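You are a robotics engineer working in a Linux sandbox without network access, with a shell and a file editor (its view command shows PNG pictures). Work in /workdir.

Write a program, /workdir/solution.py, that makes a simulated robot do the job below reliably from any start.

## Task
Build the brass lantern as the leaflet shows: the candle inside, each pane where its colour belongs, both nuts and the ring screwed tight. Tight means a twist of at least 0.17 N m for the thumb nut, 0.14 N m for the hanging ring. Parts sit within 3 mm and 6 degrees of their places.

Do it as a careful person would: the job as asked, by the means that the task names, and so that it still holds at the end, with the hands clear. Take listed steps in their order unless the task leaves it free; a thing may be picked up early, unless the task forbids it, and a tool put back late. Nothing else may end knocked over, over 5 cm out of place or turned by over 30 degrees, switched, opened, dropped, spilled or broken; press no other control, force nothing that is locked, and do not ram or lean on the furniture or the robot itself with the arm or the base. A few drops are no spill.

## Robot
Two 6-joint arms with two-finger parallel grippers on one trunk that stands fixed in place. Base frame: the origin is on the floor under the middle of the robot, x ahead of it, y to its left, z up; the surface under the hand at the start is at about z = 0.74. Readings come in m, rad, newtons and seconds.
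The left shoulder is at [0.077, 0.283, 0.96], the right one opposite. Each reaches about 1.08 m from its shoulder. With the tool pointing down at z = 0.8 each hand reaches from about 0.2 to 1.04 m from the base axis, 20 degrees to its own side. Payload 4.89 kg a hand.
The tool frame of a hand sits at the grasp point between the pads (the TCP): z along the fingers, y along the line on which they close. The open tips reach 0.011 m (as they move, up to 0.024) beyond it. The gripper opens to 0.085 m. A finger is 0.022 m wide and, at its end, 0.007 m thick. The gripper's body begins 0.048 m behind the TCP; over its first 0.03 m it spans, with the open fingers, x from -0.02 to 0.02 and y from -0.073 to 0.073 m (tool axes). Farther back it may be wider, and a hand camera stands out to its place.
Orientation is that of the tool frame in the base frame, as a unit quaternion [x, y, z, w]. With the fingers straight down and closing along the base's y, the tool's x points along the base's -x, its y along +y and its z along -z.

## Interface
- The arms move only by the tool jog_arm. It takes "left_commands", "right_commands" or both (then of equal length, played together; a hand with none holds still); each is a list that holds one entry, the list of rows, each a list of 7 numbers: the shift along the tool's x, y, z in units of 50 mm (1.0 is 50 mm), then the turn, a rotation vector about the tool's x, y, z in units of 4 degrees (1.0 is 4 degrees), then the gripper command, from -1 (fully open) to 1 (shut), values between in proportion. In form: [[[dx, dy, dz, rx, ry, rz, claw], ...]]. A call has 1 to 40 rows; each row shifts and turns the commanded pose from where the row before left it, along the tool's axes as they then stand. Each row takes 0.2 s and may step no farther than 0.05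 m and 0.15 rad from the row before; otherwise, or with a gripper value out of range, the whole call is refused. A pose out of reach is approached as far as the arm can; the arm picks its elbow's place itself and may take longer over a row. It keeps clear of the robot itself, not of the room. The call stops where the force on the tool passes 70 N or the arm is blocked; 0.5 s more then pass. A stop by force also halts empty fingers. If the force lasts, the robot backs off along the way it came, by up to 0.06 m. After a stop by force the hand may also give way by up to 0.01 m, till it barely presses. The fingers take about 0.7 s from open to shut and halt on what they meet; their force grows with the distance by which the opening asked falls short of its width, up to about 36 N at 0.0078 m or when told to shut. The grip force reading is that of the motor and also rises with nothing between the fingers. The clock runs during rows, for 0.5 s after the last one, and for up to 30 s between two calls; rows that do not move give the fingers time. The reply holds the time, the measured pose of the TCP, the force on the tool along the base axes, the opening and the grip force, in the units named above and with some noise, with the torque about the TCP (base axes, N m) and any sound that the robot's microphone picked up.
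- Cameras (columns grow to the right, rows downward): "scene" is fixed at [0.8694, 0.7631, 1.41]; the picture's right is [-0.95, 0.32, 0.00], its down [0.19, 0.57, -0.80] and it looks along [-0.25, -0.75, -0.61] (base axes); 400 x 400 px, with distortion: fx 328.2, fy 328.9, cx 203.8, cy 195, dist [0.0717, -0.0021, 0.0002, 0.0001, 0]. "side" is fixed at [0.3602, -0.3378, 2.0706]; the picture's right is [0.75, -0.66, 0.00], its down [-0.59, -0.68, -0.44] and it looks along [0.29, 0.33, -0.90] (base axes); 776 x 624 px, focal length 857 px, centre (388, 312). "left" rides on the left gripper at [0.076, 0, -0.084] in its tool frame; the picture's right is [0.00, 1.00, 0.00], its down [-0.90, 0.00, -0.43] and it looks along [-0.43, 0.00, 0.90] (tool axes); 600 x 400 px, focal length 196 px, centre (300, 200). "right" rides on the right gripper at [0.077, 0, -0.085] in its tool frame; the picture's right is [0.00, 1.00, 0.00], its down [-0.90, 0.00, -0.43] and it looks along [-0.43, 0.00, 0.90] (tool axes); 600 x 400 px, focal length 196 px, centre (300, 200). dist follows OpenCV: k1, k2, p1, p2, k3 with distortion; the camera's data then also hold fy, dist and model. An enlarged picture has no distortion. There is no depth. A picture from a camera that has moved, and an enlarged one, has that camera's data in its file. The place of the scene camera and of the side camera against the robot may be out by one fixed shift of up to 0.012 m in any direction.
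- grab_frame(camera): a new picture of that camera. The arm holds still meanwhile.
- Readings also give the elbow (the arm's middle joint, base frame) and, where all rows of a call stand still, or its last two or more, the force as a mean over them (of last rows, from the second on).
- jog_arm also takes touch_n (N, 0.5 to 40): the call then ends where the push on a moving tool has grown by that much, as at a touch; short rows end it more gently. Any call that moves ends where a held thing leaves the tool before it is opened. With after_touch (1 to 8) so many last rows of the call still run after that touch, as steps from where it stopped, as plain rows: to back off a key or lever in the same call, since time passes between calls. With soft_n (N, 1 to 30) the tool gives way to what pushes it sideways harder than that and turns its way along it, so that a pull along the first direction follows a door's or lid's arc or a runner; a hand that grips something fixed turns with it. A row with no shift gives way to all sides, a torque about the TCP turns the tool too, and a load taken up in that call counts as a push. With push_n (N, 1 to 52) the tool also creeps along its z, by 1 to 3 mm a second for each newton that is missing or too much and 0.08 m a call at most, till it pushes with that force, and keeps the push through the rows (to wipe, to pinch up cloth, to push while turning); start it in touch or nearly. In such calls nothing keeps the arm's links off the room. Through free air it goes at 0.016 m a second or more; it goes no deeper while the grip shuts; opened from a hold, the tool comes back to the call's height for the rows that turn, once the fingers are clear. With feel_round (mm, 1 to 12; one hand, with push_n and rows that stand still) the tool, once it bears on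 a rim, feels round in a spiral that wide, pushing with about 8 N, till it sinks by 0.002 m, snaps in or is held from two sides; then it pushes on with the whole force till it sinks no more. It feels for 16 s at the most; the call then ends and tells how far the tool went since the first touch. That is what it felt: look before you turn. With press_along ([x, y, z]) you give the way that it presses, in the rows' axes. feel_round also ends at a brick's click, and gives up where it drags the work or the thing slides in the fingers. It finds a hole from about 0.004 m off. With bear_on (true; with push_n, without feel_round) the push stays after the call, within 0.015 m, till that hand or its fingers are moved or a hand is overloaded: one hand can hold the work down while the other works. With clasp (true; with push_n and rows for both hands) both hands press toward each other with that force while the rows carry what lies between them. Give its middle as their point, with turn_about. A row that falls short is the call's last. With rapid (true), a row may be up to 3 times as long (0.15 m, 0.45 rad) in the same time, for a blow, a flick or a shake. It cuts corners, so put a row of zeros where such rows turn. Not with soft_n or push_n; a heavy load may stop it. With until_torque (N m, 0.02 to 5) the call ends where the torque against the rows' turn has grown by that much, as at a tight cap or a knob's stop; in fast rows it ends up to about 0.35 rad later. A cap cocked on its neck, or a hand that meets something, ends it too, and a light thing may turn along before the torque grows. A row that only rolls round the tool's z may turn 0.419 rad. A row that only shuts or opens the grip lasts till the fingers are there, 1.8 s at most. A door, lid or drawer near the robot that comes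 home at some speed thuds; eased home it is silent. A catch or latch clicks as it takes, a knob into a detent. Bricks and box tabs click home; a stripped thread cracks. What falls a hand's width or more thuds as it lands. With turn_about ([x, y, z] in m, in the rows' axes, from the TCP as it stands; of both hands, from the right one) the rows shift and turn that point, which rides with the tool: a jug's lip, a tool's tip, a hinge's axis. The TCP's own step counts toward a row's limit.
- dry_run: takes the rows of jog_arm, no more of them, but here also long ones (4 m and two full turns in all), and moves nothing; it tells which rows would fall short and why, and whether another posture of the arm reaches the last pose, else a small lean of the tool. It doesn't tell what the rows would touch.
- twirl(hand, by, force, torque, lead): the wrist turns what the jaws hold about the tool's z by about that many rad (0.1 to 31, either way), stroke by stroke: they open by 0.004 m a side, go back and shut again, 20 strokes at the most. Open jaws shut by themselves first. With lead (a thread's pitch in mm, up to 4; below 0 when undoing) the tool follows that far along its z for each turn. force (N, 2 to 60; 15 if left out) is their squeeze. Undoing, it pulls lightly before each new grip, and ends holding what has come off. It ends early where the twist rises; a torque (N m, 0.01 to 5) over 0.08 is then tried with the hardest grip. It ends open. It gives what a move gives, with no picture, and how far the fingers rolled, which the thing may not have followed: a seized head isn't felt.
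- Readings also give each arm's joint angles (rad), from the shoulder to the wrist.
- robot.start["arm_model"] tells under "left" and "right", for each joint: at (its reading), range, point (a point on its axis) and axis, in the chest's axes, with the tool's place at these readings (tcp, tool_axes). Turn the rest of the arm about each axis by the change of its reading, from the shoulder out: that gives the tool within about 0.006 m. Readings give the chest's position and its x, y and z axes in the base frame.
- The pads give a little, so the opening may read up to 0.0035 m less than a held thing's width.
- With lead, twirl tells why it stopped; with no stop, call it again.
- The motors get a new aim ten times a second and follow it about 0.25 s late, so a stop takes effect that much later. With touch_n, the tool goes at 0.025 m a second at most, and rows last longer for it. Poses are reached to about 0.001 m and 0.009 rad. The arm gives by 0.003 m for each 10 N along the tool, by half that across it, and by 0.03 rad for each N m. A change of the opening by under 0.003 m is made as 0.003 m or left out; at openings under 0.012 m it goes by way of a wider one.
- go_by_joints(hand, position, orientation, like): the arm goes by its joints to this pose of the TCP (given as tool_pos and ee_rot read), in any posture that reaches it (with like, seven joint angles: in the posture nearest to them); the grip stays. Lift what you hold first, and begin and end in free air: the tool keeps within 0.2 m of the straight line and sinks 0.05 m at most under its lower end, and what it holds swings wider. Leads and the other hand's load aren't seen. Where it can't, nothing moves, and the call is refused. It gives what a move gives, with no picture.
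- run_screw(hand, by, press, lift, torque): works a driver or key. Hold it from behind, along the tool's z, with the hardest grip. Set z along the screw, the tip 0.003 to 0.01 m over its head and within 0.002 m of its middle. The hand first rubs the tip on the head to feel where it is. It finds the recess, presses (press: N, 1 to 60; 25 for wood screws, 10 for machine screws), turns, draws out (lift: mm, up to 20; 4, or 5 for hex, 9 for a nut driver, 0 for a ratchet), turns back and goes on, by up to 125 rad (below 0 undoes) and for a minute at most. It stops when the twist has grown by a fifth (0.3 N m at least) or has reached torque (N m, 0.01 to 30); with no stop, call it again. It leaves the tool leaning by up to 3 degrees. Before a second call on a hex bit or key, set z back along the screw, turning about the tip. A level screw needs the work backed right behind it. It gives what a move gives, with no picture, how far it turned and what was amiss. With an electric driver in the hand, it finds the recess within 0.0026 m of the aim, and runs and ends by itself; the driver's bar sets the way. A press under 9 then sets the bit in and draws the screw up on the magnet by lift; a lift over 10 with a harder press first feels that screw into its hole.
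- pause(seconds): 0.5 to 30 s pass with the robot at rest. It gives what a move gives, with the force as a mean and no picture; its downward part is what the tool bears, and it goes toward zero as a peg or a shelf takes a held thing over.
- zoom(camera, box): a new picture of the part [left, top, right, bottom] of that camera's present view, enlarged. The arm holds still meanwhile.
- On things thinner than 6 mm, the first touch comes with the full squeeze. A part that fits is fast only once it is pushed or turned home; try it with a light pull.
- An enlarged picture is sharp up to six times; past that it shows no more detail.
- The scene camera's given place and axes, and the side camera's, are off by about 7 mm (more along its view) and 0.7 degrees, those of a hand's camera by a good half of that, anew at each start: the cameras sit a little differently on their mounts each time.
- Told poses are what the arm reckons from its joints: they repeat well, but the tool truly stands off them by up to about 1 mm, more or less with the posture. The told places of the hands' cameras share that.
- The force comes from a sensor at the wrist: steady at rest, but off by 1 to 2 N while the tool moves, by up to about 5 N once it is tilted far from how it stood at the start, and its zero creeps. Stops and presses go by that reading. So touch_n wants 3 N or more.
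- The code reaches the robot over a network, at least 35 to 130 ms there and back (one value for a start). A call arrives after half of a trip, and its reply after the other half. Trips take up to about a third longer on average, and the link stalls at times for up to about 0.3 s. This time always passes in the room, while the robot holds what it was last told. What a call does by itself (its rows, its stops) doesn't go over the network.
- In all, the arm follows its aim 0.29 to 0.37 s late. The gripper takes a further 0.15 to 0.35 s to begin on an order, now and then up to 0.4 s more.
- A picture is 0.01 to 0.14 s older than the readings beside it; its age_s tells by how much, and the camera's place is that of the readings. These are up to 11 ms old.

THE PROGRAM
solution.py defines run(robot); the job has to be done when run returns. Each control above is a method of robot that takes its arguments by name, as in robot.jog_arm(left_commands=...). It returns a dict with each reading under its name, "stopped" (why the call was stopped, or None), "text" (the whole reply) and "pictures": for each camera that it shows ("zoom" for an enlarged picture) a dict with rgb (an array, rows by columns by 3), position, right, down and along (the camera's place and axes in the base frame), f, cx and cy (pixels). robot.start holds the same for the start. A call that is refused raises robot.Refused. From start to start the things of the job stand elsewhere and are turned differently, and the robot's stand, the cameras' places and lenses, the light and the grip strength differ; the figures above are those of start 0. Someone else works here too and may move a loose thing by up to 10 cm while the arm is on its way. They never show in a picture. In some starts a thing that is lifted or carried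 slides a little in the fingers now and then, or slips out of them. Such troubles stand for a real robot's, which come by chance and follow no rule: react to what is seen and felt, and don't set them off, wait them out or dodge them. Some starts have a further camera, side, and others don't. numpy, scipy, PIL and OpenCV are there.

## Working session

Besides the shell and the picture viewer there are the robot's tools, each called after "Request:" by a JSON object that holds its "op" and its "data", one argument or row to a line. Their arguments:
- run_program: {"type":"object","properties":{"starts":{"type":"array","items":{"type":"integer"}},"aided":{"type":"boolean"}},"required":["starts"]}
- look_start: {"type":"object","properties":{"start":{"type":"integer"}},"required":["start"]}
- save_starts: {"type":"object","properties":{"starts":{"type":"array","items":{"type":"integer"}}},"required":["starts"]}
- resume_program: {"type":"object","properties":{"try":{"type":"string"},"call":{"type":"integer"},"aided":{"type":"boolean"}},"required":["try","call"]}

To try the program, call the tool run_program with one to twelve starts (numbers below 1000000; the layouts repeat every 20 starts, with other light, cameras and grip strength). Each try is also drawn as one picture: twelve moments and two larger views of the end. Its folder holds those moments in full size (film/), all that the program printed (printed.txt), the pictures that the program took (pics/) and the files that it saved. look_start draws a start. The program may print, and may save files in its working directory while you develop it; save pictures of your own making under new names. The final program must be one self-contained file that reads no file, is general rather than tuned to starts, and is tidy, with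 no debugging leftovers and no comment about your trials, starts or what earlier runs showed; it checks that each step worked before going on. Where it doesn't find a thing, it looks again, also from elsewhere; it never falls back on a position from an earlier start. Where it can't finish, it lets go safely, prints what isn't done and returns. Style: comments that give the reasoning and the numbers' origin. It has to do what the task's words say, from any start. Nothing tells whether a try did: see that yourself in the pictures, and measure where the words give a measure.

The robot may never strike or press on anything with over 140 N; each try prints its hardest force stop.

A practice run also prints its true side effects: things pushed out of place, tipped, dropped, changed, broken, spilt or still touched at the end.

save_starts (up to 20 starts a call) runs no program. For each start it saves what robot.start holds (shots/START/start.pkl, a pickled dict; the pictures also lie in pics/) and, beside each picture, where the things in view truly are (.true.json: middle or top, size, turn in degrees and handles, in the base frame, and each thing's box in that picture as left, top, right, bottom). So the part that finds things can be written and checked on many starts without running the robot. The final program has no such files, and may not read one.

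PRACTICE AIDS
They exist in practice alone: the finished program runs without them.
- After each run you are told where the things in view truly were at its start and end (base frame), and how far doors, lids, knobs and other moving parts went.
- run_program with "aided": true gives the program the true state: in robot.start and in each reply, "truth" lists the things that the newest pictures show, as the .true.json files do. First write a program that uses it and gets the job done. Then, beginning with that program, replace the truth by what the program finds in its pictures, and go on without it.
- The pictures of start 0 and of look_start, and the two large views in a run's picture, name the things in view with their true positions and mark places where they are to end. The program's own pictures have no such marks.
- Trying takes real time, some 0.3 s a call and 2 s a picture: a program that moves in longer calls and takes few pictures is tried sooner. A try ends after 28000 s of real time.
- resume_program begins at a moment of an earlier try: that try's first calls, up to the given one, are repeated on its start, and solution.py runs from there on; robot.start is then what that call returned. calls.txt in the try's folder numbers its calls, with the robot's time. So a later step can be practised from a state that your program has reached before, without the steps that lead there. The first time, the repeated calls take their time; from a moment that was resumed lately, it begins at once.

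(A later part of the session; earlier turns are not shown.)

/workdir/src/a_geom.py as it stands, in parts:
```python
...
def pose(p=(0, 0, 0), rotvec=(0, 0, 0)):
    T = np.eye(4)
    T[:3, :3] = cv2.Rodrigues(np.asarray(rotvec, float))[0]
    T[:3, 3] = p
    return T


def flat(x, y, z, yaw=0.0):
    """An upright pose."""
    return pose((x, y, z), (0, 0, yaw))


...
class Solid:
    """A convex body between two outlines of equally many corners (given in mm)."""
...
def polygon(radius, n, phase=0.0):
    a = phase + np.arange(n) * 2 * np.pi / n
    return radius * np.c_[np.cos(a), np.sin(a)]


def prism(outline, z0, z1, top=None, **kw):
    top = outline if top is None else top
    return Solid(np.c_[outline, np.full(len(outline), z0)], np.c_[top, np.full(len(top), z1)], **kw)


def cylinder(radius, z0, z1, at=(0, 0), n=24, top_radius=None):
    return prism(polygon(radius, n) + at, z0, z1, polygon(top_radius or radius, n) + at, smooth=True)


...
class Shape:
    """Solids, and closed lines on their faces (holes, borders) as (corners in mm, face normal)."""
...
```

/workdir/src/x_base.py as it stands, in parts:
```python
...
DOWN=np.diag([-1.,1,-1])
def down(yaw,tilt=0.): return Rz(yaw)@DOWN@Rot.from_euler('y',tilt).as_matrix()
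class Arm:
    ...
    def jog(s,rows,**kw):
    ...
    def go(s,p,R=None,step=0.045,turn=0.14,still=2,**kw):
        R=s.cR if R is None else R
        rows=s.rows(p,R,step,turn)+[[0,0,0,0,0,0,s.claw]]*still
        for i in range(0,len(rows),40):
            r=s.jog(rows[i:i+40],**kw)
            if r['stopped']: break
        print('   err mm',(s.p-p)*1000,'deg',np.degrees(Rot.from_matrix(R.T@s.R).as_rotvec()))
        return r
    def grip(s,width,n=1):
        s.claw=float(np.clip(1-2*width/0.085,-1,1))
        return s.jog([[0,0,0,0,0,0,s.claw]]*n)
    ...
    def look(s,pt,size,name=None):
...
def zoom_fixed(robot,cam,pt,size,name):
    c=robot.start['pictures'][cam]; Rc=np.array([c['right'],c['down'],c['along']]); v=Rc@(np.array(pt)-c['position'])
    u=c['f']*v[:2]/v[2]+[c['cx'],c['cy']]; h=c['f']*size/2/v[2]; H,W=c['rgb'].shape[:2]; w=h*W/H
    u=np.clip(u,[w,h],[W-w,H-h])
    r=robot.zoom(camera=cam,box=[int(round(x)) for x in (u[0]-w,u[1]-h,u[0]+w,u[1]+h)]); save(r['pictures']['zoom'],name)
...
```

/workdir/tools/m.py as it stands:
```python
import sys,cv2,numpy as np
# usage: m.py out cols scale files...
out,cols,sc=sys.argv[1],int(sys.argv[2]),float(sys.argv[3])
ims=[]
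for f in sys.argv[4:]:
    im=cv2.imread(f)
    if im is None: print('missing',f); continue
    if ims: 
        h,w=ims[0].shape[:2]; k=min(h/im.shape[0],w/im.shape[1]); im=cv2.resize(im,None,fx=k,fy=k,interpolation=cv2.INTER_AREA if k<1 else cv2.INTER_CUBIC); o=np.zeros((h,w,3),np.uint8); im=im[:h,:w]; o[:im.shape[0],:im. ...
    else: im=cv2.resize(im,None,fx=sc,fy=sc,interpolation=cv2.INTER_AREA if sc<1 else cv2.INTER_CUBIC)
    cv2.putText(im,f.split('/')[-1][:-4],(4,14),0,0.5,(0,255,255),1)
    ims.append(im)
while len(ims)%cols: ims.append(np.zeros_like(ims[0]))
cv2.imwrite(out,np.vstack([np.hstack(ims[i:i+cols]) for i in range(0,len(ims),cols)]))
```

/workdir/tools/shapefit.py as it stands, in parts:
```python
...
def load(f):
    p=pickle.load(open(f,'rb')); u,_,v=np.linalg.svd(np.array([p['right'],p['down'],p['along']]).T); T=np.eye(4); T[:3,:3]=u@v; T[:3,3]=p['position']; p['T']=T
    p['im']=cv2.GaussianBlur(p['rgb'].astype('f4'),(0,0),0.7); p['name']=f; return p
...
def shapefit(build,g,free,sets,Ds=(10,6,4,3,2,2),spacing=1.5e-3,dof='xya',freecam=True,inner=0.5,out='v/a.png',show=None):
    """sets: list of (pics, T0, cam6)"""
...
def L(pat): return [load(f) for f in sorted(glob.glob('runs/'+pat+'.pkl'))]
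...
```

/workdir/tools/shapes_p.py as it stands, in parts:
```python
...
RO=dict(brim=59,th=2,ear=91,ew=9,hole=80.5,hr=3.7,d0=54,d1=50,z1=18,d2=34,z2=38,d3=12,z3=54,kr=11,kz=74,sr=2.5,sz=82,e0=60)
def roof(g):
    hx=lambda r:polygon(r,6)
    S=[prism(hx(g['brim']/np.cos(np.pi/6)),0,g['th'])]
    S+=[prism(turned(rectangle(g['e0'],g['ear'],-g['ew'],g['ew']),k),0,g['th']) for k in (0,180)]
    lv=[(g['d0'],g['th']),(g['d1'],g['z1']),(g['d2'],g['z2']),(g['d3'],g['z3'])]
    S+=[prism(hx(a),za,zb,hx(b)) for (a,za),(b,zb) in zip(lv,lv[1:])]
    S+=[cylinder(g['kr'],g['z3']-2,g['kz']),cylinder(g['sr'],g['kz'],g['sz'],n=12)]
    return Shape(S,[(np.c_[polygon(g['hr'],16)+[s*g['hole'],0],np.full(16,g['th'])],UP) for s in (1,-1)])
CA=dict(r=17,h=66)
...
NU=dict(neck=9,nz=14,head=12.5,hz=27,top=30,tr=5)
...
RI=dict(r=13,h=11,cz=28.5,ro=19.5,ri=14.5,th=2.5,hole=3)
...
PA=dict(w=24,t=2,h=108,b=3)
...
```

```bash
cd /workdir; export OMP_NUM_THREADS=1 OPENBLAS_NUM_THREADS=1; cat > tools/t2.py <<'E'
from shapefit import *
cal=pickle.load(open('v/cal.pkl','rb')); cl18,cl6,cr18,cr6=[c for T,c in cal[:4]]
r=np.radians
K=dict(freecam=False,Ds=(16,12,8,6,4,3,2,2),spacing=0.7e-3)
print('roof'); shapefit(roof,RO,[k for k in RO if k not in('e0',)],[(L('005_start18/ro*'),flat(.635,-.216,.741,r(41)),cr18),(L('005_start6/ro*'),flat(.56,-.354,.741,r(95)),cr6)],dof='xya',out='v/roof.png',show=['ro0','ro3','ro4','ro_top'],**K)
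print('candle'); shapefit(candle,CA,list(CA),[(L('005_start18/ca*'),flat(.722,.275,.74),cl18),(L('005_start6/ca*'),flat(.481,.182,.741),cl6)],dof='xy',out='v/ca.png',**K)
print('nut'); shapefit(nut,NU,['neck','nz','head','hz'],[(L('005_start6/nu*'),flat(.5,.028,.741,r(-107)),cl6)],dof='xya',out='v/nu.png',**K)
def lying(x,y,yaw):
    T=flat(x,y,.748,r(yaw))@pose(rotvec=[r(106),0,0])@pose([0,0,-.024]); return T
print('ring'); 
for sg in (0,):
    shapefit(ring,RI,list(RI),[(L('005_start18/ri*'),lying(.642,-.016,125),cl18),(L('005_start6/ri*'),lying(.524,-.142,-99),cl6)],dof='xyzarp',out='v/ri.png',**K)
print('pane'); shapefit(pane,PA,['w','t','b'],[(L('005_start18/pa*'),flat(.842,.264,.748,r(-80)),cl18),(L('005_start6/pa*'),flat(.658,.225,.749,r(-68)),cl6)],dof='xyza',out='v/pa.png',**K)
E
time python3 tools/t2.py; python3 tools/m.py v/a.png 2 0.55 v/roof.png v/nu.png v/ri.png v/pa.png
```

```text
roof
n 32290 med abs 0.38359620128040095 outer 0.41828468535969465
{'brim': 58.75, 'th': 3.31, 'ear': 90.99, 'ew': 10.68, 'hole': 80.28, 'hr': 3.6, 'd0': 56.17, 'd1': 50.16, 'z1': 16.72, 'd2': 38.08, 'z2': 34.52, 'd3': 14.02, 'z3': 55.44, 'kr': 11.93, 'kz': 74.31, 'sr': 2.96, 'sz': 82.51}
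  T [ 635.358 -216.074  741.   ] rv [ 0.     0.    41.006] cam [-2.757 -0.726 -8.506] [-0.191  0.321 -0.025]
  T [ 560.106 -354.118  741.   ] rv [ 0.     0.    94.808] cam [-6.861 -3.327 -3.496] [-0.091 -0.313 -0.003]
candle
n 1664 med abs 0.287114745819129 outer 0.23369807450854407
{'r': 17.07, 'h': 69.62}
  T [722.05  275.665 740.   ] rv [0. 0. 0.] cam [-2.463  0.143 -2.952] [-0.103 -0.057  0.229]
  T [481.099 182.11  741.   ] rv [0. 0. 0.] cam [-0.926 -3.776 -1.058] [-0.39  -0.179  0.113]
nut
n 549 med abs 0.8529232075488546 outer 0.8359345522428816
{'neck': 8.96, 'nz': 13.92, 'head': 12.09, 'hz': 27.11}
  T [500.542  27.35  741.   ] rv [  -0.      -0.    -104.486] cam [-0.926 -3.776 -1.058] [-0.39  -0.179  0.113]
ring
n 4993 med abs 0.49365502463838423 outer 0.4737529362353265
{'r': 13.02, 'h': 9.14, 'cz': 29.13, 'ro': 18.15, 'ri': 12.02, 'th': 0.01, 'hole': 0.86}
  T [622.739 -29.003 755.351] rv [ 56.589 108.973  82.42 ] cam [-2.463  0.143 -2.952] [-0.103 -0.057  0.229]
  T [ 547.572 -146.592  755.944] rv [ 73.72  -88.608 -65.846] cam [-0.926 -3.776 -1.058] [-0.39  -0.179  0.113]
pane
n 4842 med abs 0.37712893839766387 outer 0.22819856302039354
{'w': 23.91, 't': 1.87, 'b': 3.47}
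  T [841.817 265.165 748.341] rv [  0.      0.    -79.842] cam [-2.463  0.143 -2.952] [-0.103 -0.057  0.229]
  T [658.211 224.437 749.892] rv [  0.      0.    -68.202] cam [-0.926 -3.776 -1.058] [-0.39  -0.179  0.113]
real	0m10.384s
user	0m10.191s
sys	0m0.244s
```

View /workdir/v/a.png

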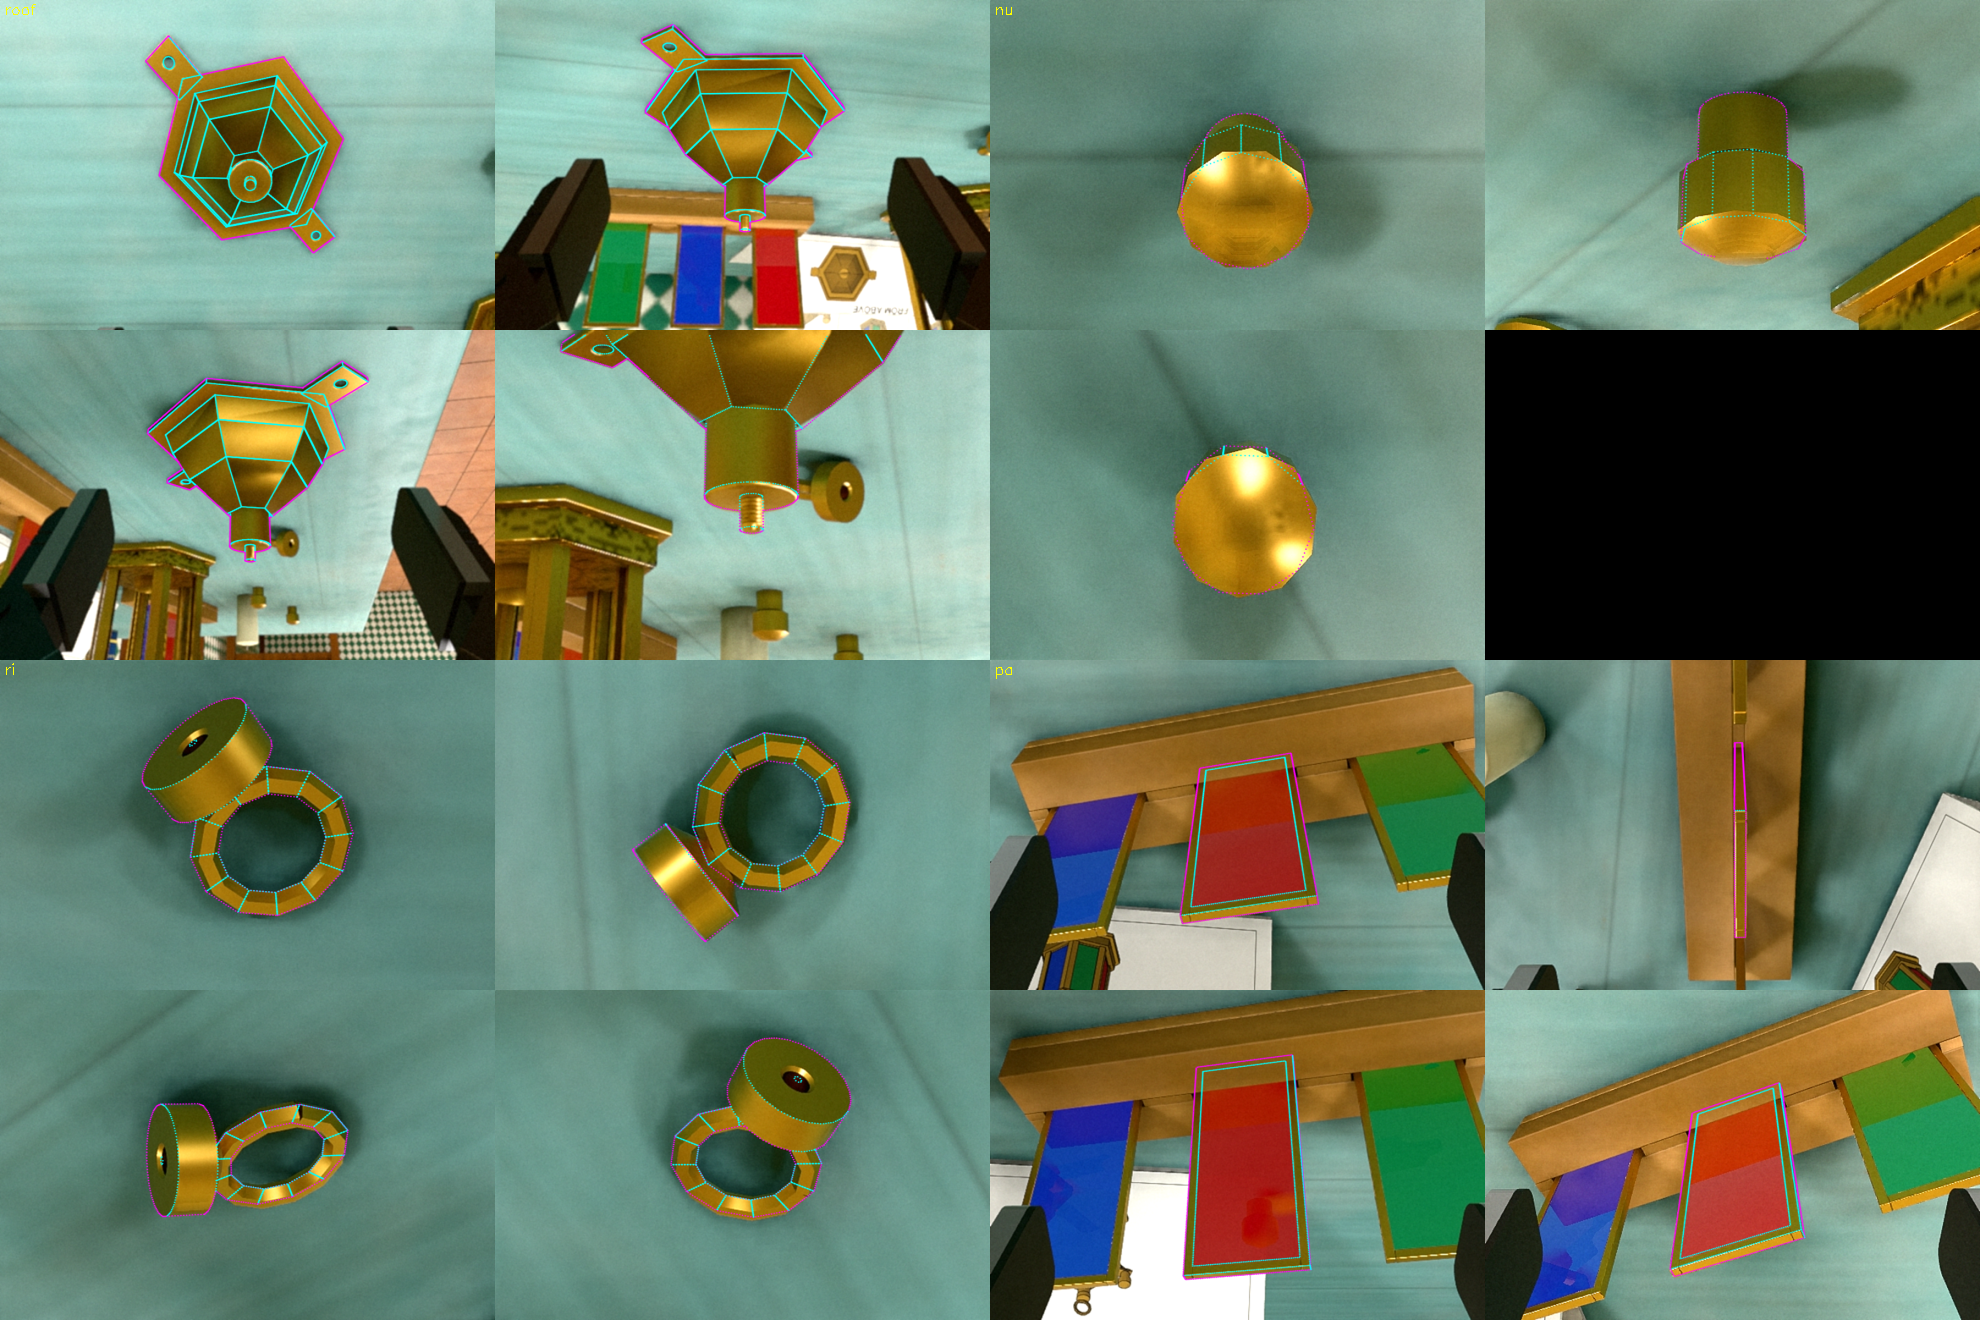

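```bash
cd /workdir; export OMP_NUM_THREADS=1 OPENBLAS_NUM_THREADS=1; cat > tools/t3.py <<'E'
from shapefit import *
cal=pickle.load(open('v/cal.pkl','rb')); cl18,cl6,cr18,cr6=[c for T,c in cal[:4]]
r=np.radians
K=dict(freecam=False,Ds=(16,12,8,6,4,3,2,2),spacing=0.7e-3)
NU.update(head=12.6,hz=26.5)
def nut(g): return Shape([cylinder(g['neck'],0,g['nz']),prism(polygon(g['head'],10),g['nz'],g['hz']),prism(polygon(g['head']-.5,10),g['hz'],g['top'],polygon(g['tr'],10),drawn=False)])
print('nut'); shapefit(nut,NU,['neck','nz','head','hz'],[(L('005_start6/nu*'),flat(.5,.028,.741,r(-107+18)),cl6)],dof='xya',out='v/nu.png',**K)
RI=dict(r=13,h=9.5,cz=29,R=15,rt=3,ry=3,hole=3.5)
def ring(g):
    S=[cylinder(g['r'],0,g['h'])]
    c=polygon(1,6)
    sec=lambda a:np.c_[(g['R']+g['rt']*c[:,0])*np.cos(a),g['ry']*c[:,1],g['cz']+(g['R']+g['rt']*c[:,0])*np.sin(a)]
    for k in range(12): S.append(Solid(sec(k*np.pi/6),sec((k+1)*np.pi/6)))
    return Shape(S,[(np.c_[polygon(g['hole'],16),np.zeros(16)],-UP)])
def lying(x,y,yaw):
    T=flat(x,y,.748,r(yaw))@pose(rotvec=[r(106),0,0])@pose([0,0,-.024]); return T
g,o=shapefit(ring,RI,list(RI),[(L('005_start18/ri*'),lying(.642,-.016,125),cl18),(L('005_start6/ri*'),lying(.524,-.142,-99),cl6)],dof='xyzarp',out='v/ri.png',inner=0.1,**K)
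for T,C,c in o: print(np.degrees(np.arccos(T[2,2])),T[:3,0])
# colour statistics
import json
rows=[]
for s in range(20):
    d=pickle.load(open(f'shots/{s}/start.pkl','rb'))
    for k in('left','right'):
        im=cv2.blur(d['pictures'][k]['rgb'].astype('f4'),(3,3)); p=d['pictures'][k]
        th=json.load(open(f'shots/{s}/pics/000_{k}.true.json'))['things']; fr=[t for t in th if t['name']=='lantern frame']
        m=np.ones(im.shape[:2],bool); m[232:]=0
        for t in th: b=t['box']; m[max(b[1]-3,0):b[3]+3,max(b[0]-3,0):b[2]+3]=0
        v,u=np.mgrid[:400,:600]; ray=p['right']*((u[...,None]-300)/196)+p['down']*((v[...,None]-200)/196)+p['along']; P=p['position']+ray*((.74-p['position'][2])/ray[...,2:])
        if not fr: continue
        c=fr[0]['centre']; m&=(abs(P[...,0]-c[0]-.02)<.11)&(abs(P[...,1]-c[1])<.45)
        q=im[m]; lr=np.log(q[:,0]/q[:,1]); lb=np.log(q[:,2]/q[:,1])
        print(s,k[0],'lum',np.percentile(q[:,1],[1,50,99]).round(),'r',np.percentile(lr,[1,50,99]).round(2),'b',np.percentile(lb,[1,50,99]).round(2))
E
time python3 tools/t3.py; python3 tools/m.py v/a.png 2 0.5 v/nu.png v/ri.png
```

```text
nut
n 745 med abs 0.29575695272411345 outer 0.34434697577543977
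{'neck': 8.95, 'nz': 14.36, 'head': 12.59, 'hz': 26.45}
  T [500.511  27.34  741.   ] rv [  0.      0.    -89.234] cam [-0.926 -3.776 -1.058] [-0.39  -0.179  0.113]
n 6812 med abs 0.517906575672678 outer 0.4720670680834075
{'r': 12.98, 'h': 9.27, 'cz': 29.15, 'R': 15.08, 'rt': 3.06, 'ry': 3.04, 'hole': 1.02}
  T [622.702 -29.048 755.381] rv [ 56.32  108.997  82.419] cam [-2.463  0.143 -2.952] [-0.103 -0.057  0.229]
  T [ 547.558 -146.64   755.976] rv [ 73.876 -88.638 -65.992] cam [-0.926 -3.776 -1.058] [-0.39  -0.179  0.113]
105.78982379208435 [-0.578  0.816 -0.001]
105.4696232592838 [-0.162 -0.987  0.024]
0 l lum [101. 170. 188.] r [-0.34 -0.28 -0.18] b [-0.15 -0.07 -0.06]Traceback (most recent call last):
  File "/workdir/tools/t3.py", line 28, in <module>
    for t in th: b=t['box']; m[max(b[1]-3,0):b[3]+3,max(b[0]-3,0):b[2]+3]=0
                   ~^^^^^^^
KeyError: 'box'

real	0m3.237s
user	0m3.114s
sys	0m0.086s
```

View /workdir/v/a.png

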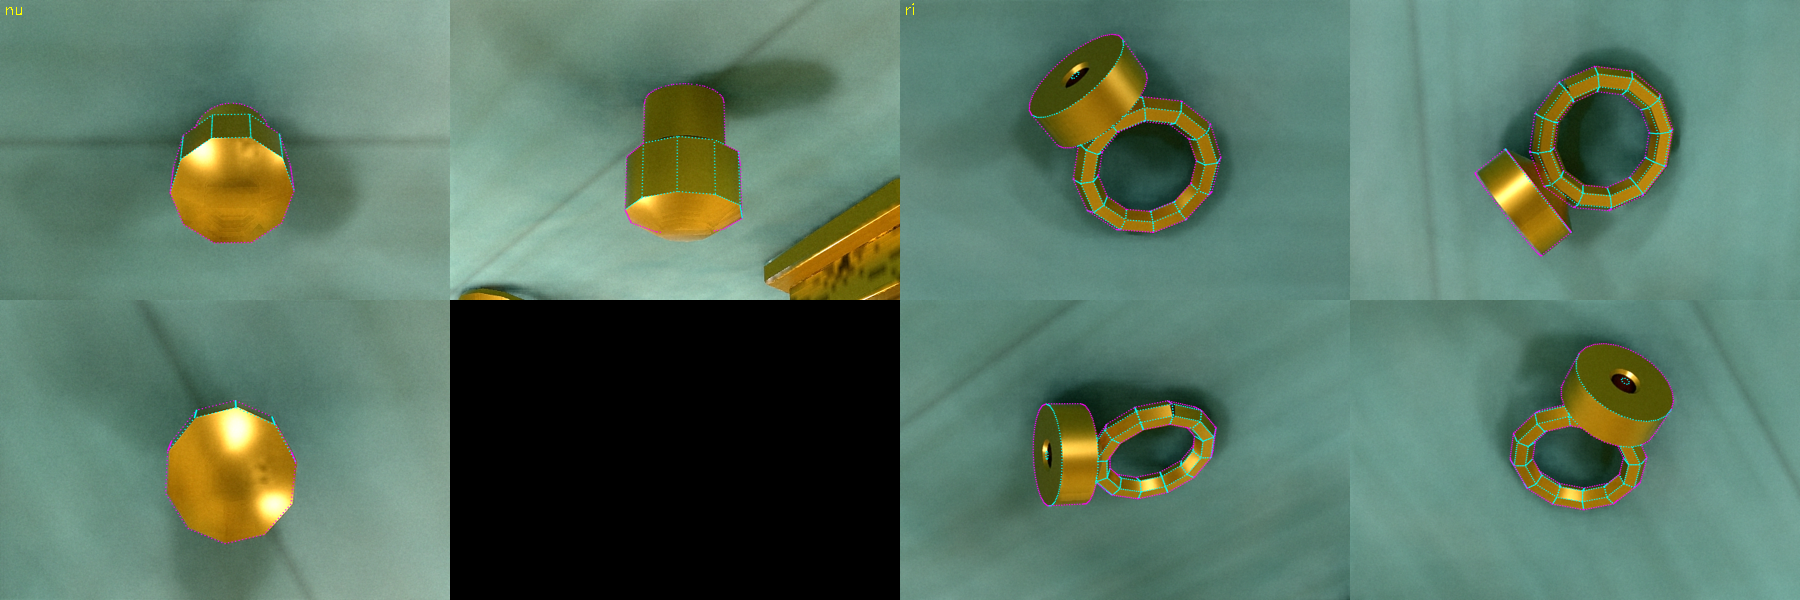

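```bash
cd /workdir; export OMP_NUM_THREADS=1 OPENBLAS_NUM_THREADS=1; sed -i "s/b=t\['box'\]/b=t.get('box',[0,0,0,0])/" tools/t3.py; python3 tools/t3.py | tail -n +10 | awk 'NR%2==1'; python3 - <<'E'
import pickle,cv2,numpy as np
ims=[]
for s in (1,3,7,9,12,15):
    d=pickle.load(open(f'shots/{s}/start.pkl','rb'))
    im=d['pictures']['left' if s%2 else 'right']['rgb'][60:300]; f=cv2.GaussianBlur(im.astype('f4'),(0,0),.7)+3
    r=np.log(f[...,0]/f[...,1]); b=np.log(f[...,2]/f[...,1])
    g=lambda a:cv2.applyColorMap(np.clip(a*255,0,255).astype('u1'),cv2.COLORMAP_TURBO)
    ims.append(np.hstack([im[...,::-1],g((r+1)/2),g((b+1.5)/2)]))
cv2.imwrite('v/a.png',np.vstack(ims))
E
```

```text
105.4696232592838 [-0.162 -0.987  0.024]
0 r lum [ 98. 145. 165.] r [-0.34 -0.27 -0.16] b [-0.15 -0.1  -0.07]
1 r lum [102. 133. 149.] r [-0.3  -0.26 -0.17] b [-0.12 -0.09 -0.07]
2 r lum [112. 148. 166.] r [-0.32 -0.28 -0.22] b [-0.1  -0.07 -0.05]Traceback (most recent call last):
  File "/workdir/tools/t3.py", line 33, in <module>
    print(s,k[0],'lum',np.percentile(q[:,1],[1,50,99]).round(),'r',np.percentile(lr,[1,50,99]).round(2),'b',np.percentile(lb,[1,50,99]).round(2))
                       ~~~~~~~~~~~~~^^^^^^^^^^^^^^^^^^
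    return _quantile_unchecked(
        a, q, axis, out, overwrite_input, method, keepdims, weights)
    return _ureduce(a,
                    func=_quantile_ureduce_func,
    ...<5 lines>...
                    overwrite_input=overwrite_input,
                    method=method)
    r = func(a, **kwargs)
    result = _quantile(arr,
                       quantiles=q,
    ...<2 lines>...
                       out=out,
                       weights=wgt)
    slices_having_nans = np.isnan(arr[-1, ...])
                                  ~~~^^^^^^^^^
IndexError: index -1 is out of bounds for axis 0 with size 0
```

View /workdir/v/a.png

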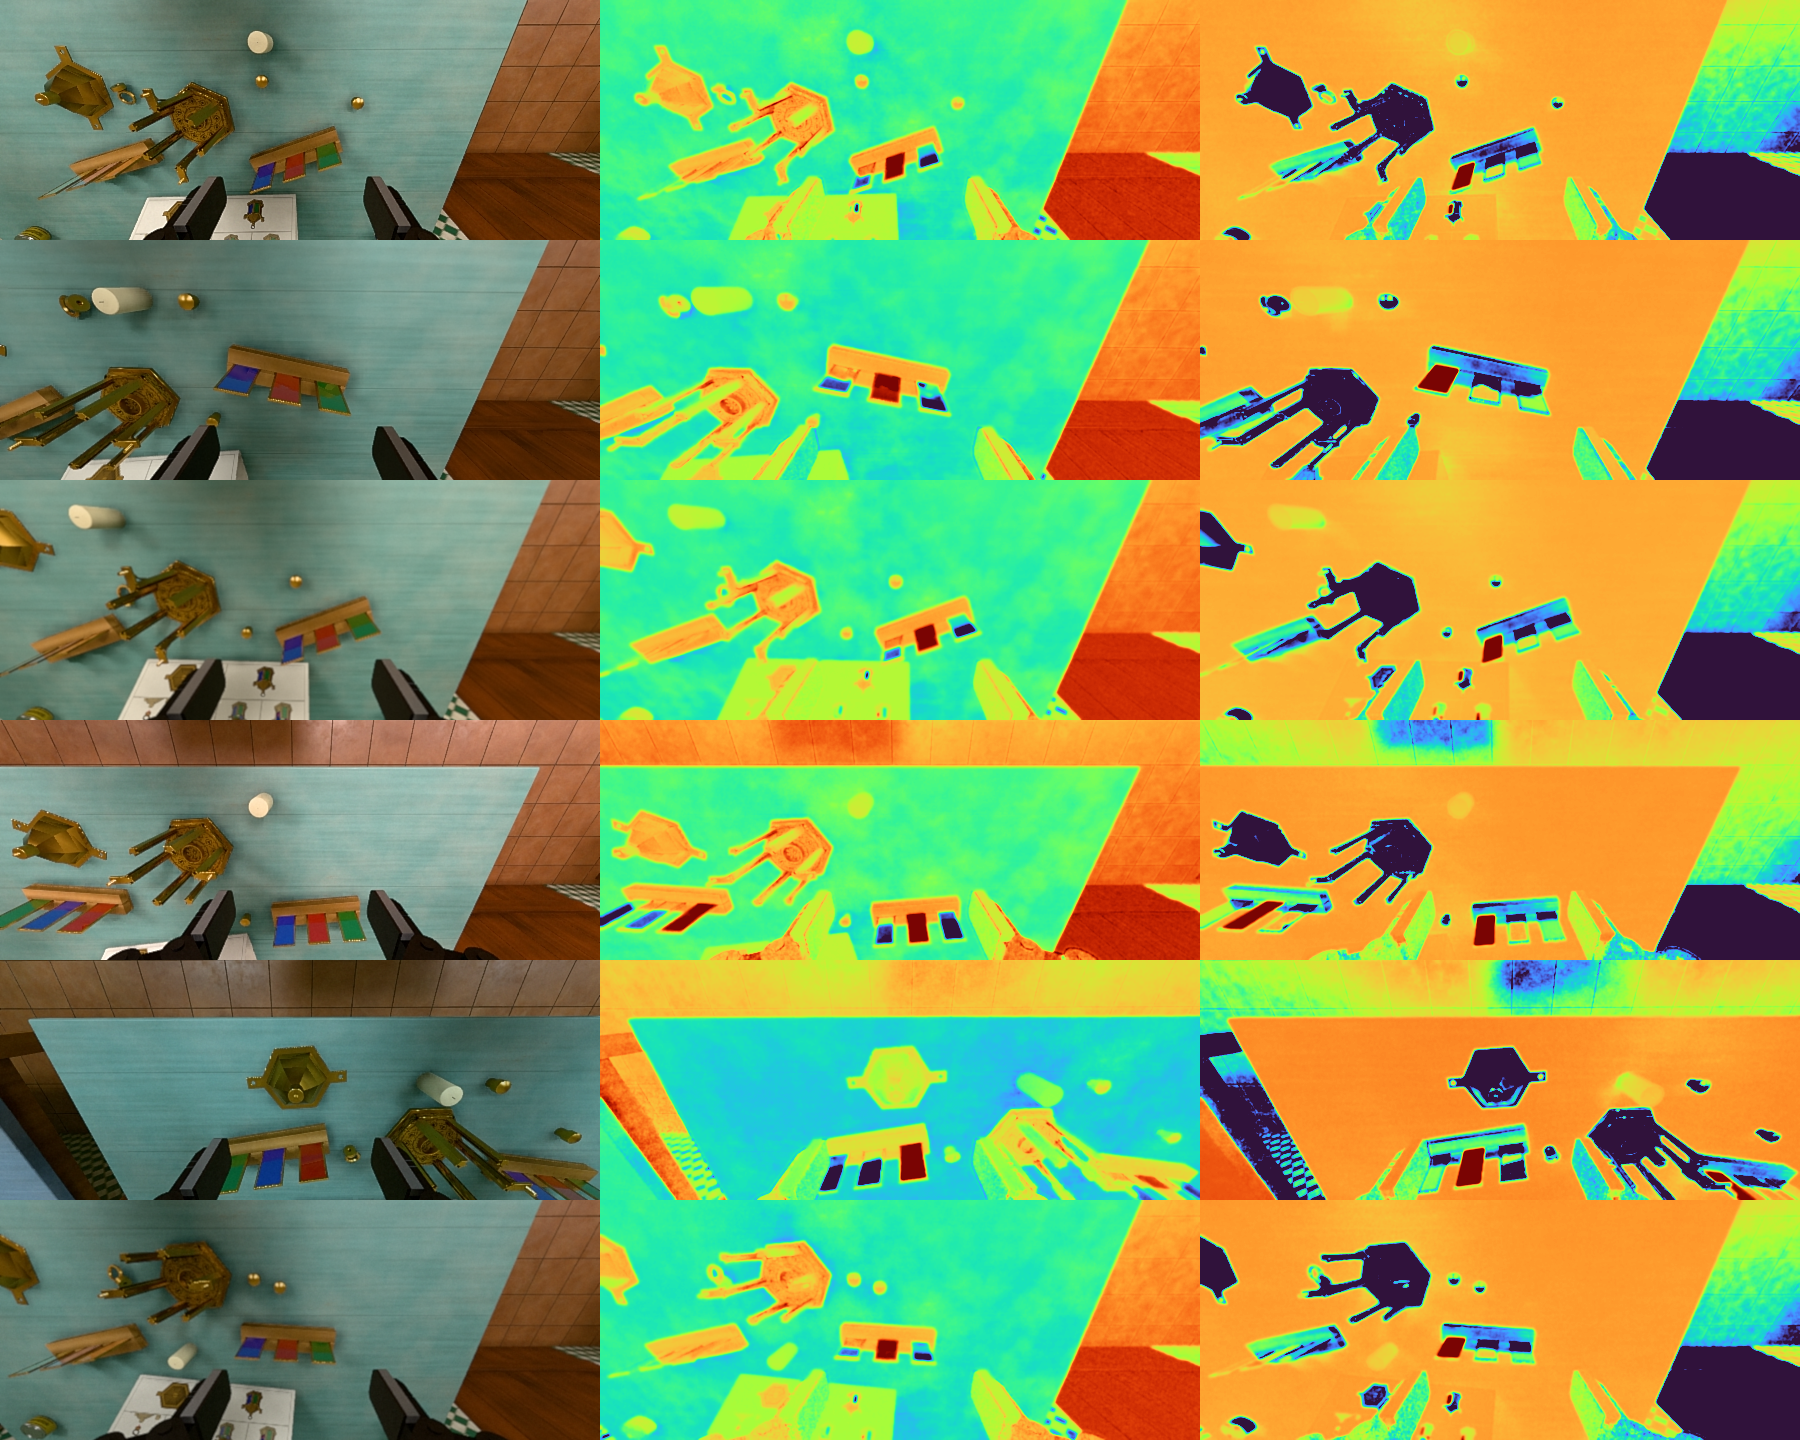

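```bash
cd /workdir; cat > src/x3.py <<'E'
def run(robot):
    L=Arm(robot,'left'); R=Arm(robot,'right')
    def dry(A,p,Rm):
        rv=Rot.from_matrix(A.cR.T@Rm).as_rotvec()
        r=robot.dry_run(**{A.side+'_commands':[[[*map(float,A.cR.T@(np.array(p)-A.cp)/0.05),*map(float,np.degrees(rv)/4),A.claw]]]})
        print('dry',p,r['text'][:300])
    for z,rs in((0.925,(0.885,0.893,0.897,0.90,0.91)),(1.0,(0.865,0.872,0.878))):
        for rr in rs: dry(L,[0.06+rr*np.cos(-.4),0.42+rr*np.sin(-.4),z],DOWN)
    def cam(A):
        p=robot.grab_frame(camera=A.side)['pictures'][A.side]
        a=np.arcsin(0.43); M=np.array([[0,1,0],[-np.cos(a),0,-np.sin(a)],[-np.sin(a),0,np.cos(a)]]).T
        Rt=np.array([p['right'],p['down'],p['along']]).T@M.T
        tp=p['position']-Rt@np.array([0.0767,0,-0.0852 if A.side=='left' else -0.0859])
        print('   CAM',tp*1000,np.degrees(Rot.from_matrix(Rt@np.diag([-1,1,-1])).as_euler('ZYX')),'cmd',A.cp*1000)
    # small steps
    L.go([0.62,0.55,0.9],DOWN); cam(L)
    for d in([.0003,0,0],[.0003,0,0],[0,.0003,0],[0,-.0005,0],[-.001,0,0],[0,0,-.02],[0,0,-.05]):
        L.go(L.cp+d,still=1); cam(L)
    # touch the table
    L.grip(0.0)
    L.go([0.62,0.55,0.775]); cam(L)
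    L.go([0.62,0.55,0.755],step=0.002,still=0,touch_n=4); cam(L)
    L.jog([[0,0,0,0,0,0,1]]*3); cam(L)
    L.jog([[0,0,0.04,0,0,0,1]]+[[0,0,0,0,0,0,1]]*3); cam(L)
    L.jog([[0,0,0,0,0,0,1]]*3); cam(L)
    L.jog([[0,0,0.04,0,0,0,1]]+[[0,0,0,0,0,0,1]]*3); cam(L)
    L.jog([[0,0,-0.4,0,0,0,1]]+[[0,0,0,0,0,0,1]]*3); cam(L)
    L.go([0.62,0.55,1.05]); L.grip(0.03)
    # meeting of the hands
    H=np.array([0.52,0,1.08]); th=np.radians(53)
    Rx=lambda a:Rot.from_euler('x',a).as_matrix()
    RA=Rx(th)@down(np.pi/2); RB=Rx(-th)@down(0)
    R.grip(0.026)
    R.go([0.52,-0.2,1.08],down(np.pi/2)); R.go(H-RA[:,2]*0.02,RA)
    L.go([0.52,0.25,1.12],down(0)); L.go(H-RB[:,2]*0.14,RB)
    L.look(H,0.15,'meet0')
    L.go(H-RB[:,2]*0.045,RB,step=0.02)
    L.look(H,0.15,'meet1'); zoom_fixed(robot,'scene',H,0.4,'meet2'); zoom_fixed(robot,'side',H,0.4,'meet3')
    print(L.q,R.q)
E
cat src/x_base.py src/x3.py > solution.py; python3 tools/m.py v/a.png 3 0.6 runs/005_start18/nu?.png
```

```text
(no output)
```

Request:
{"op": "run_program", "data": {
  "starts": [8],
  "aided": true
}}

```text
start 8: the program ran to its end; ended at 50 s after 51 calls; force stops 0; side effects: none; picture: runs/006_start8/film.png
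truly, at the start (base frame, m): lantern frame middle [0.747, 0.015, 0.814], turned 23.0 degrees; green pane middle [0.92, 0.345, 0.802], turned -111.0 degrees; red pane middle [0.894, 0.275, 0.802], turned -111.0 degrees; blue pane middle [0.867, 0.204, 0.802], turned -111.0 degrees; red pane middle [0.914, -0.071, 0.802], turned -83.0 degrees; blue pane middle [0.923, -0.145, 0.802], turned -83.0 degrees; green pane middle [0.933, -0.22, 0.802], turned -83.0 degrees; pillar candle middle [0.79, 0.15, 0.776], turned 98.0 degrees; lantern roof middle [0.738, -0.245, 0.781], turned -68.0 degrees; thumb nut middle [0.682, 0.222, 0.755], turned -119.0 degrees; thumb nut middle [0.616, 0.23, 0.755], turned 145.0 degrees; hanging ring middle [0.894, 0.005, 0.748], turned -1.0 degrees; pane rack middle [0.894, 0.275, 0.753], turned -111.0 degrees
truly, at the end (base frame, m): lantern frame middle [0.747, 0.015, 0.814], turned 23.0 degrees; green pane middle [0.92, 0.345, 0.802], turned -111.0 degrees; red pane middle [0.894, 0.275, 0.802], turned -111.0 degrees; blue pane middle [0.867, 0.204, 0.802], turned -111.0 degrees; red pane middle [0.914, -0.071, 0.802], turned -83.0 degrees; blue pane middle [0.923, -0.145, 0.802], turned -83.0 degrees; green pane middle [0.933, -0.22, 0.802], turned -83.0 degrees; pillar candle middle [0.79, 0.15, 0.776], turned 98.0 degrees; lantern roof middle [0.738, -0.245, 0.781], turned -68.0 degrees; thumb nut middle [0.682, 0.222, 0.755], turned -119.0 degrees; thumb nut middle [0.616, 0.23, 0.755], turned 145.0 degrees; hanging ring middle [0.894, 0.005, 0.748], turned -1.0 degrees
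0.09  0.01] w=0.0 ff=24.7 q7=-0.464 stop=None rt=2.1
   CAM [619.6945 550.6901 763.6124] [-0.0267  0.0685 -0.0488] cmd [620.296 550.296 761.8  ]
jog l t=25.3 p=[0.6203 0.5503 0.7637] yaw=-0.11 tilt=0.11 F=[-0.4 -0.4  5.2] T=[-0.01  0.12  0.01] w=0.0 ff=25.9 q7=-0.464 stop=None rt=2.0
   CAM [619.6945 550.6901 763.6124] [-0.0267  0.0685 -0.0488] cmd [620.296 550.296 761.8  ]
jog l t=27.1 p=[0.6203 0.5503 0.7637] yaw=-0.11 tilt=0.00 F=[-2.3 -0.9 10.2] T=[-0.01  0.07  0.02] w=0.0 ff=25.6 q7=-0.464 stop=None rt=1.9
   CAM [619.7055 550.7198 763.5156] [-0.0256  0.0633 -0.0341] cmd [620.292 550.292 759.8  ]
jog l t=28.9 p=[0.6202 0.5504 0.7796] yaw=-0.11 tilt=0.16 F=[0.6 0.  0.7] T=[ 0.01  0.08 -0.01] w=0.0 ff=24.5 q7=-0.466 stop=None rt=2.2
   CAM [619.5977 550.9417 779.5014] [-0.0248  0.071  -0.0842] cmd [620.332  550.332  779.7999]
jog l t=31.7 p=[0.6195 0.5494 1.0496] yaw=-0.11 tilt=0.16 F=[ 0.1  0.1 -0.1] T=[-0.01  0.01 -0.01] w=0.0 ff=25.8 q7=-0.464 stop=None rt=3.2
   err mm [-0.5 -0.6 -0.4] deg [0. 0. 0.]
jog l t=33.4 p=[0.6196 0.5495 1.0495] yaw=-0.11 tilt=0.16 F=[0.2 0.  0.4] T=[ 0.    0.02 -0.02] w=0.0299 ff=0.0 q7=-0.464 stop=None rt=1.6
jog r t=35.2 p=[ 0.6332 -0.2978  1.0962] yaw=-0.00 tilt=0.00 F=[ 0.3 -0.3  0. ] T=[ 0.05  0.05 -0.01] w=0.0265 ff=0.0 q7=-0.021 stop=None rt=2.6
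jog r t=38.8 p=[ 0.5199 -0.2004  1.0803] yaw=89.92 tilt=0.16 F=[ 0.7  0.  -0.2] T=[0.01 0.09 0.  ] w=0.0265 ff=0.1 q7=-1.389 stop=None rt=3.9
   err mm [-0.1 -0.4  0.3] deg [ 0.162 -0.     0.081]
jog r t=41.5 p=[ 0.52   -0.0164  1.0925] yaw=89.70 tilt=52.99 F=[-0.8 -2.3 -1.7] T=[ 0.45 -0.1  -0.12] w=0.0265 ff=0.0 q7=-1.304 stop=None rt=3.3
   err mm [ 0.     -0.4273  0.4637] deg [-0.0002  0.0148  0.1811]
jog l t=44.3 p=[0.5193 0.249  1.1188] yaw=-0.00 tilt=0.23 F=[ 0.6  0.3 -0.3] T=[-0.05  0.1   0.01] w=0.0299 ff=0.1 q7=0.08 stop=None rt=3.3
   err mm [-0.7 -1.  -1.2] deg [-0.2292  0.      0.    ]
jog l t=46.9 p=[0.5203 0.1108 1.1624] yaw=-0.00 tilt=52.72 F=[-1.2 -2.9  0.5] T=[ 0.3  -0.15  0.14] w=0.0299 ff=0.1 q7=-0.063 stop=None rt=3.0
   err mm [ 0.3    -1.009  -1.8541] deg [-0.2799  0.      0.    ]
zoom meet0 622.1 (400, 600, 3) rt 1.6
jog l t=49.4 p=[0.5207 0.0352 1.1054] yaw=-0.00 tilt=52.72 F=[-1.1 -2.5  0.9] T=[ 0.3  -0.13  0.12] w=0.0299 ff=0.0 q7=0.202 stop=None rt=2.7
   err mm [ 0.7    -0.7386 -1.6817] deg [-0.2799  0.      0.    ]
zoom meet1 393.2 (400, 600, 3) rt 1.8
[0.124 0.045 0.    1.915 2.121 0.661 0.202] [ 0.161  0.082  0.     1.929  2.22   0.663 -1.304]
```

```bash
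cd /workdir; grep -v "err mm" runs/006*/printed.txt | cut -c1-330 | sed 's/ yaw=.*tilt=[0-9.]*//; s/ q7=.*stop/ stop/' | head -62; d=runs/006_start8; python3 tools/m.py v/a.png 4 0.8 runs/005_start18/nu?.png runs/005_start18/ca1.png $d/meet?.png
```

```text
dry [np.float64(0.8751389796925533), np.float64(0.07536476705684425), 0.925] every row is in reach
dry [np.float64(0.8825074676445763), np.float64(0.07224942031837506), 0.925] every row is in reach
dry [np.float64(0.886191711620588), np.float64(0.07069174694914043), 0.925] every row is in reach
dry [np.float64(0.8889548946025967), np.float64(0.06952349192221452), 0.925] every row is in reach
dry [np.float64(0.8981655045426256), np.float64(0.06562930849912801), 0.925] left hand would fall short: row 1 (row 1: joint 3 at its end (1 is at the shoulder); short by 0.01 m and 0.0 rad; no clear posture reaches the last pose from here; it does with the tool turned by [0.0, -0.524, 0.0] rad about the base axes)
dry [np.float64(0.8567177598124955), np.float64(0.08315313390301726), 1.0] every row is in reach
dry [np.float64(0.8631651867705159), np.float64(0.08042720550685672), 1.0] every row is in reach
dry [np.float64(0.8686915527345331), np.float64(0.07809069545300484), 1.0] every row is in reach
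jog l t=3.8 p=[0.6201 0.5505 0.8998] F=[ 0.4 -0.5  0.9] T=[0.08 0.05 0.02] w=0.0853 ff=0.0 stop=None rt=3.0
   CAM [619.4383 551.2559 899.9598] [-0.021   0.1069 -0.0772] cmd [620. 550. 900.]
jog l t=5.2 p=[0.6202 0.5503 0.9   ] F=[ 0.6 -0.4  0.8] T=[0.06 0.08 0.01] w=0.0853 ff=0.1 stop=None rt=1.6
   CAM [619.446  551.2527 900.0741] [-0.0236  0.0993 -0.0759] cmd [620.3 550.  900. ]
jog l t=6.5 p=[0.6202 0.5503 0.9   ] F=[ 0.8 -0.5  0.6] T=[0.06 0.1  0.01] w=0.0853 ff=0.0 stop=None rt=1.4
   CAM [619.457  551.2527 899.9773] [-0.0236  0.0941 -0.0759] cmd [620.6 550.  900. ]
jog l t=8.0 p=[0.6202 0.5503 0.9   ] F=[ 0.5 -0.6  0.8] T=[0.08 0.05 0.01] w=0.0853 ff=0.1 stop=None rt=1.1
   CAM [619.457  551.2527 900.0773] [-0.0236  0.0941 -0.0759] cmd [620.6 550.3 900. ]
jog l t=9.3 p=[0.6202 0.5503 0.9   ] F=[ 0.3 -0.7  0.9] T=[0.09 0.03 0.01] w=0.0853 ff=0.1 stop=None rt=1.2
   CAM [619.457  551.2527 900.0773] [-0.0236  0.0941 -0.0759] cmd [620.6 549.8 900. ]
jog l t=10.7 p=[0.6202 0.5503 0.9   ] F=[ 0.5 -0.3  0.9] T=[0.05 0.06 0.01] w=0.0853 ff=0.1 stop=None rt=1.5
   CAM [619.446  551.1527 899.9741] [-0.0236  0.0993 -0.0759] cmd [619.6 549.8 900. ]
jog l t=12.1 p=[0.6197 0.5499 0.8801] F=[0.6 0.2 0.4] T=[-0.02  0.08  0.02] w=0.0853 ff=0.1 stop=None rt=1.3
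   CAM [619.1867 550.3132 880.2981] [-0.0411  0.0761 -0.0898] cmd [619.6 549.8 880. ]
jog l t=13.7 p=[0.6197 0.55   0.8306] F=[0.7 0.  0.4] T=[-0.01  0.09  0.02] w=0.0853 ff=0.1 stop=None rt=1.8
   CAM [619.268  550.3099 830.7806] [-0.0465  0.0889 -0.0857] cmd [619.6 549.8 830. ]
jog l t=16.1 p=[0.6197 0.5499 0.8306] F=[ 0.7 -0.2  0.4] T=[0.04 0.1  0.02] w=0.0 ff=25.4 stop=None rt=2.4
jog l t=17.8 p=[0.6201 0.5501 0.7752] F=[0.7 0.1 0. ] T=[0.   0.12 0.01] w=0.0 ff=25.2 stop=None rt=2.7
   CAM [619.4758 550.6132 775.3948] [-0.0439  0.0813 -0.087 ] cmd [620. 550. 775.]
jog l t=20.3 p=[0.6203 0.5503 0.7638] F=[0.6 0.1 1.2] T=[0.   0.06 0.01] w=0.0 ff=25.7 stopped in row 9 (left hand): the force on the tool changed by as much as was asked; the commanded pose now lies on the row's line, as far along as the tool got rt=3.0
      >> stopped in row 9 (left hand): the force on the tool changed by as much as was asked; the commanded pose now lies on the row's line, as far along as the tool got
   CAM [619.6758 550.6604 763.5948] [-0.0278  0.0813 -0.0693] cmd [620.3 550.3 763.8]
jog l t=21.9 p=[0.6203 0.5503 0.7638] F=[0.3 0.2 0.4] T=[-0.03  0.05  0.01] w=0.0 ff=25.1 stop=None rt=1.7
   CAM [619.6758 550.6604 763.5948] [-0.0278  0.0813 -0.0693] cmd [620.3 550.3 763.8]
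jog l t=23.6 p=[0.6203 0.5503 0.7637] F=[-0.7 -0.1  5.4] T=[-0.05  0.09  0.01] w=0.0 ff=24.7 stop=None rt=2.1
   CAM [619.6945 550.6901 763.6124] [-0.0267  0.0685 -0.0488] cmd [620.296 550.296 761.8  ]
jog l t=25.3 p=[0.6203 0.5503 0.7637] F=[-0.4 -0.4  5.2] T=[-0.01  0.12  0.01] w=0.0 ff=25.9 stop=None rt=2.0
   CAM [619.6945 550.6901 763.6124] [-0.0267  0.0685 -0.0488] cmd [620.296 550.296 761.8  ]
jog l t=27.1 p=[0.6203 0.5503 0.7637] F=[-2.3 -0.9 10.2] T=[-0.01  0.07  0.02] w=0.0 ff=25.6 stop=None rt=1.9
   CAM [619.7055 550.7198 763.5156] [-0.0256  0.0633 -0.0341] cmd [620.292 550.292 759.8  ]
jog l t=28.9 p=[0.6202 0.5504 0.7796] F=[0.6 0.  0.7] T=[ 0.01  0.08 -0.01] w=0.0 ff=24.5 stop=None rt=2.2
   CAM [619.5977 550.9417 779.5014] [-0.0248  0.071  -0.0842] cmd [620.332  550.332  779.7999]
jog l t=31.7 p=[0.6195 0.5494 1.0496] F=[ 0.1  0.1 -0.1] T=[-0.01  0.01 -0.01] w=0.0 ff=25.8 stop=None rt=3.2
jog l t=33.4 p=[0.6196 0.5495 1.0495] F=[0.2 0.  0.4] T=[ 0.    0.02 -0.02] w=0.0299 ff=0.0 stop=None rt=1.6
jog r t=35.2 p=[ 0.6332 -0.2978  1.0962] F=[ 0.3 -0.3  0. ] T=[ 0.05  0.05 -0.01] w=0.0265 ff=0.0 stop=None rt=2.6
jog r t=38.8 p=[ 0.5199 -0.2004  1.0803] F=[ 0.7  0.  -0.2] T=[0.01 0.09 0.  ] w=0.0265 ff=0.1 stop=None rt=3.9
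jog r t=41.5 p=[ 0.52   -0.0164  1.0925] F=[-0.8 -2.3 -1.7] T=[ 0.45 -0.1  -0.12] w=0.0265 ff=0.0 stop=None rt=3.3
jog l t=44.3 p=[0.5193 0.249  1.1188] F=[ 0.6  0.3 -0.3] T=[-0.05  0.1   0.01] w=0.0299 ff=0.1 stop=None rt=3.3
jog l t=46.9 p=[0.5203 0.1108 1.1624] F=[-1.2 -2.9  0.5] T=[ 0.3  -0.15  0.14] w=0.0299 ff=0.1 stop=None rt=3.0
zoom meet0 622.1 (400, 600, 3) rt 1.6
jog l t=49.4 p=[0.5207 0.0352 1.1054] F=[-1.1 -2.5  0.9] T=[ 0.3  -0.13  0.12] w=0.0299 ff=0.0 stop=None rt=2.7
zoom meet1 393.2 (400, 600, 3) rt 1.8
[0.124 0.045 0.    1.915 2.121 0.661 0.202] [ 0.161  0.082  0.     1.929  2.22   0.663 -1.304]
```

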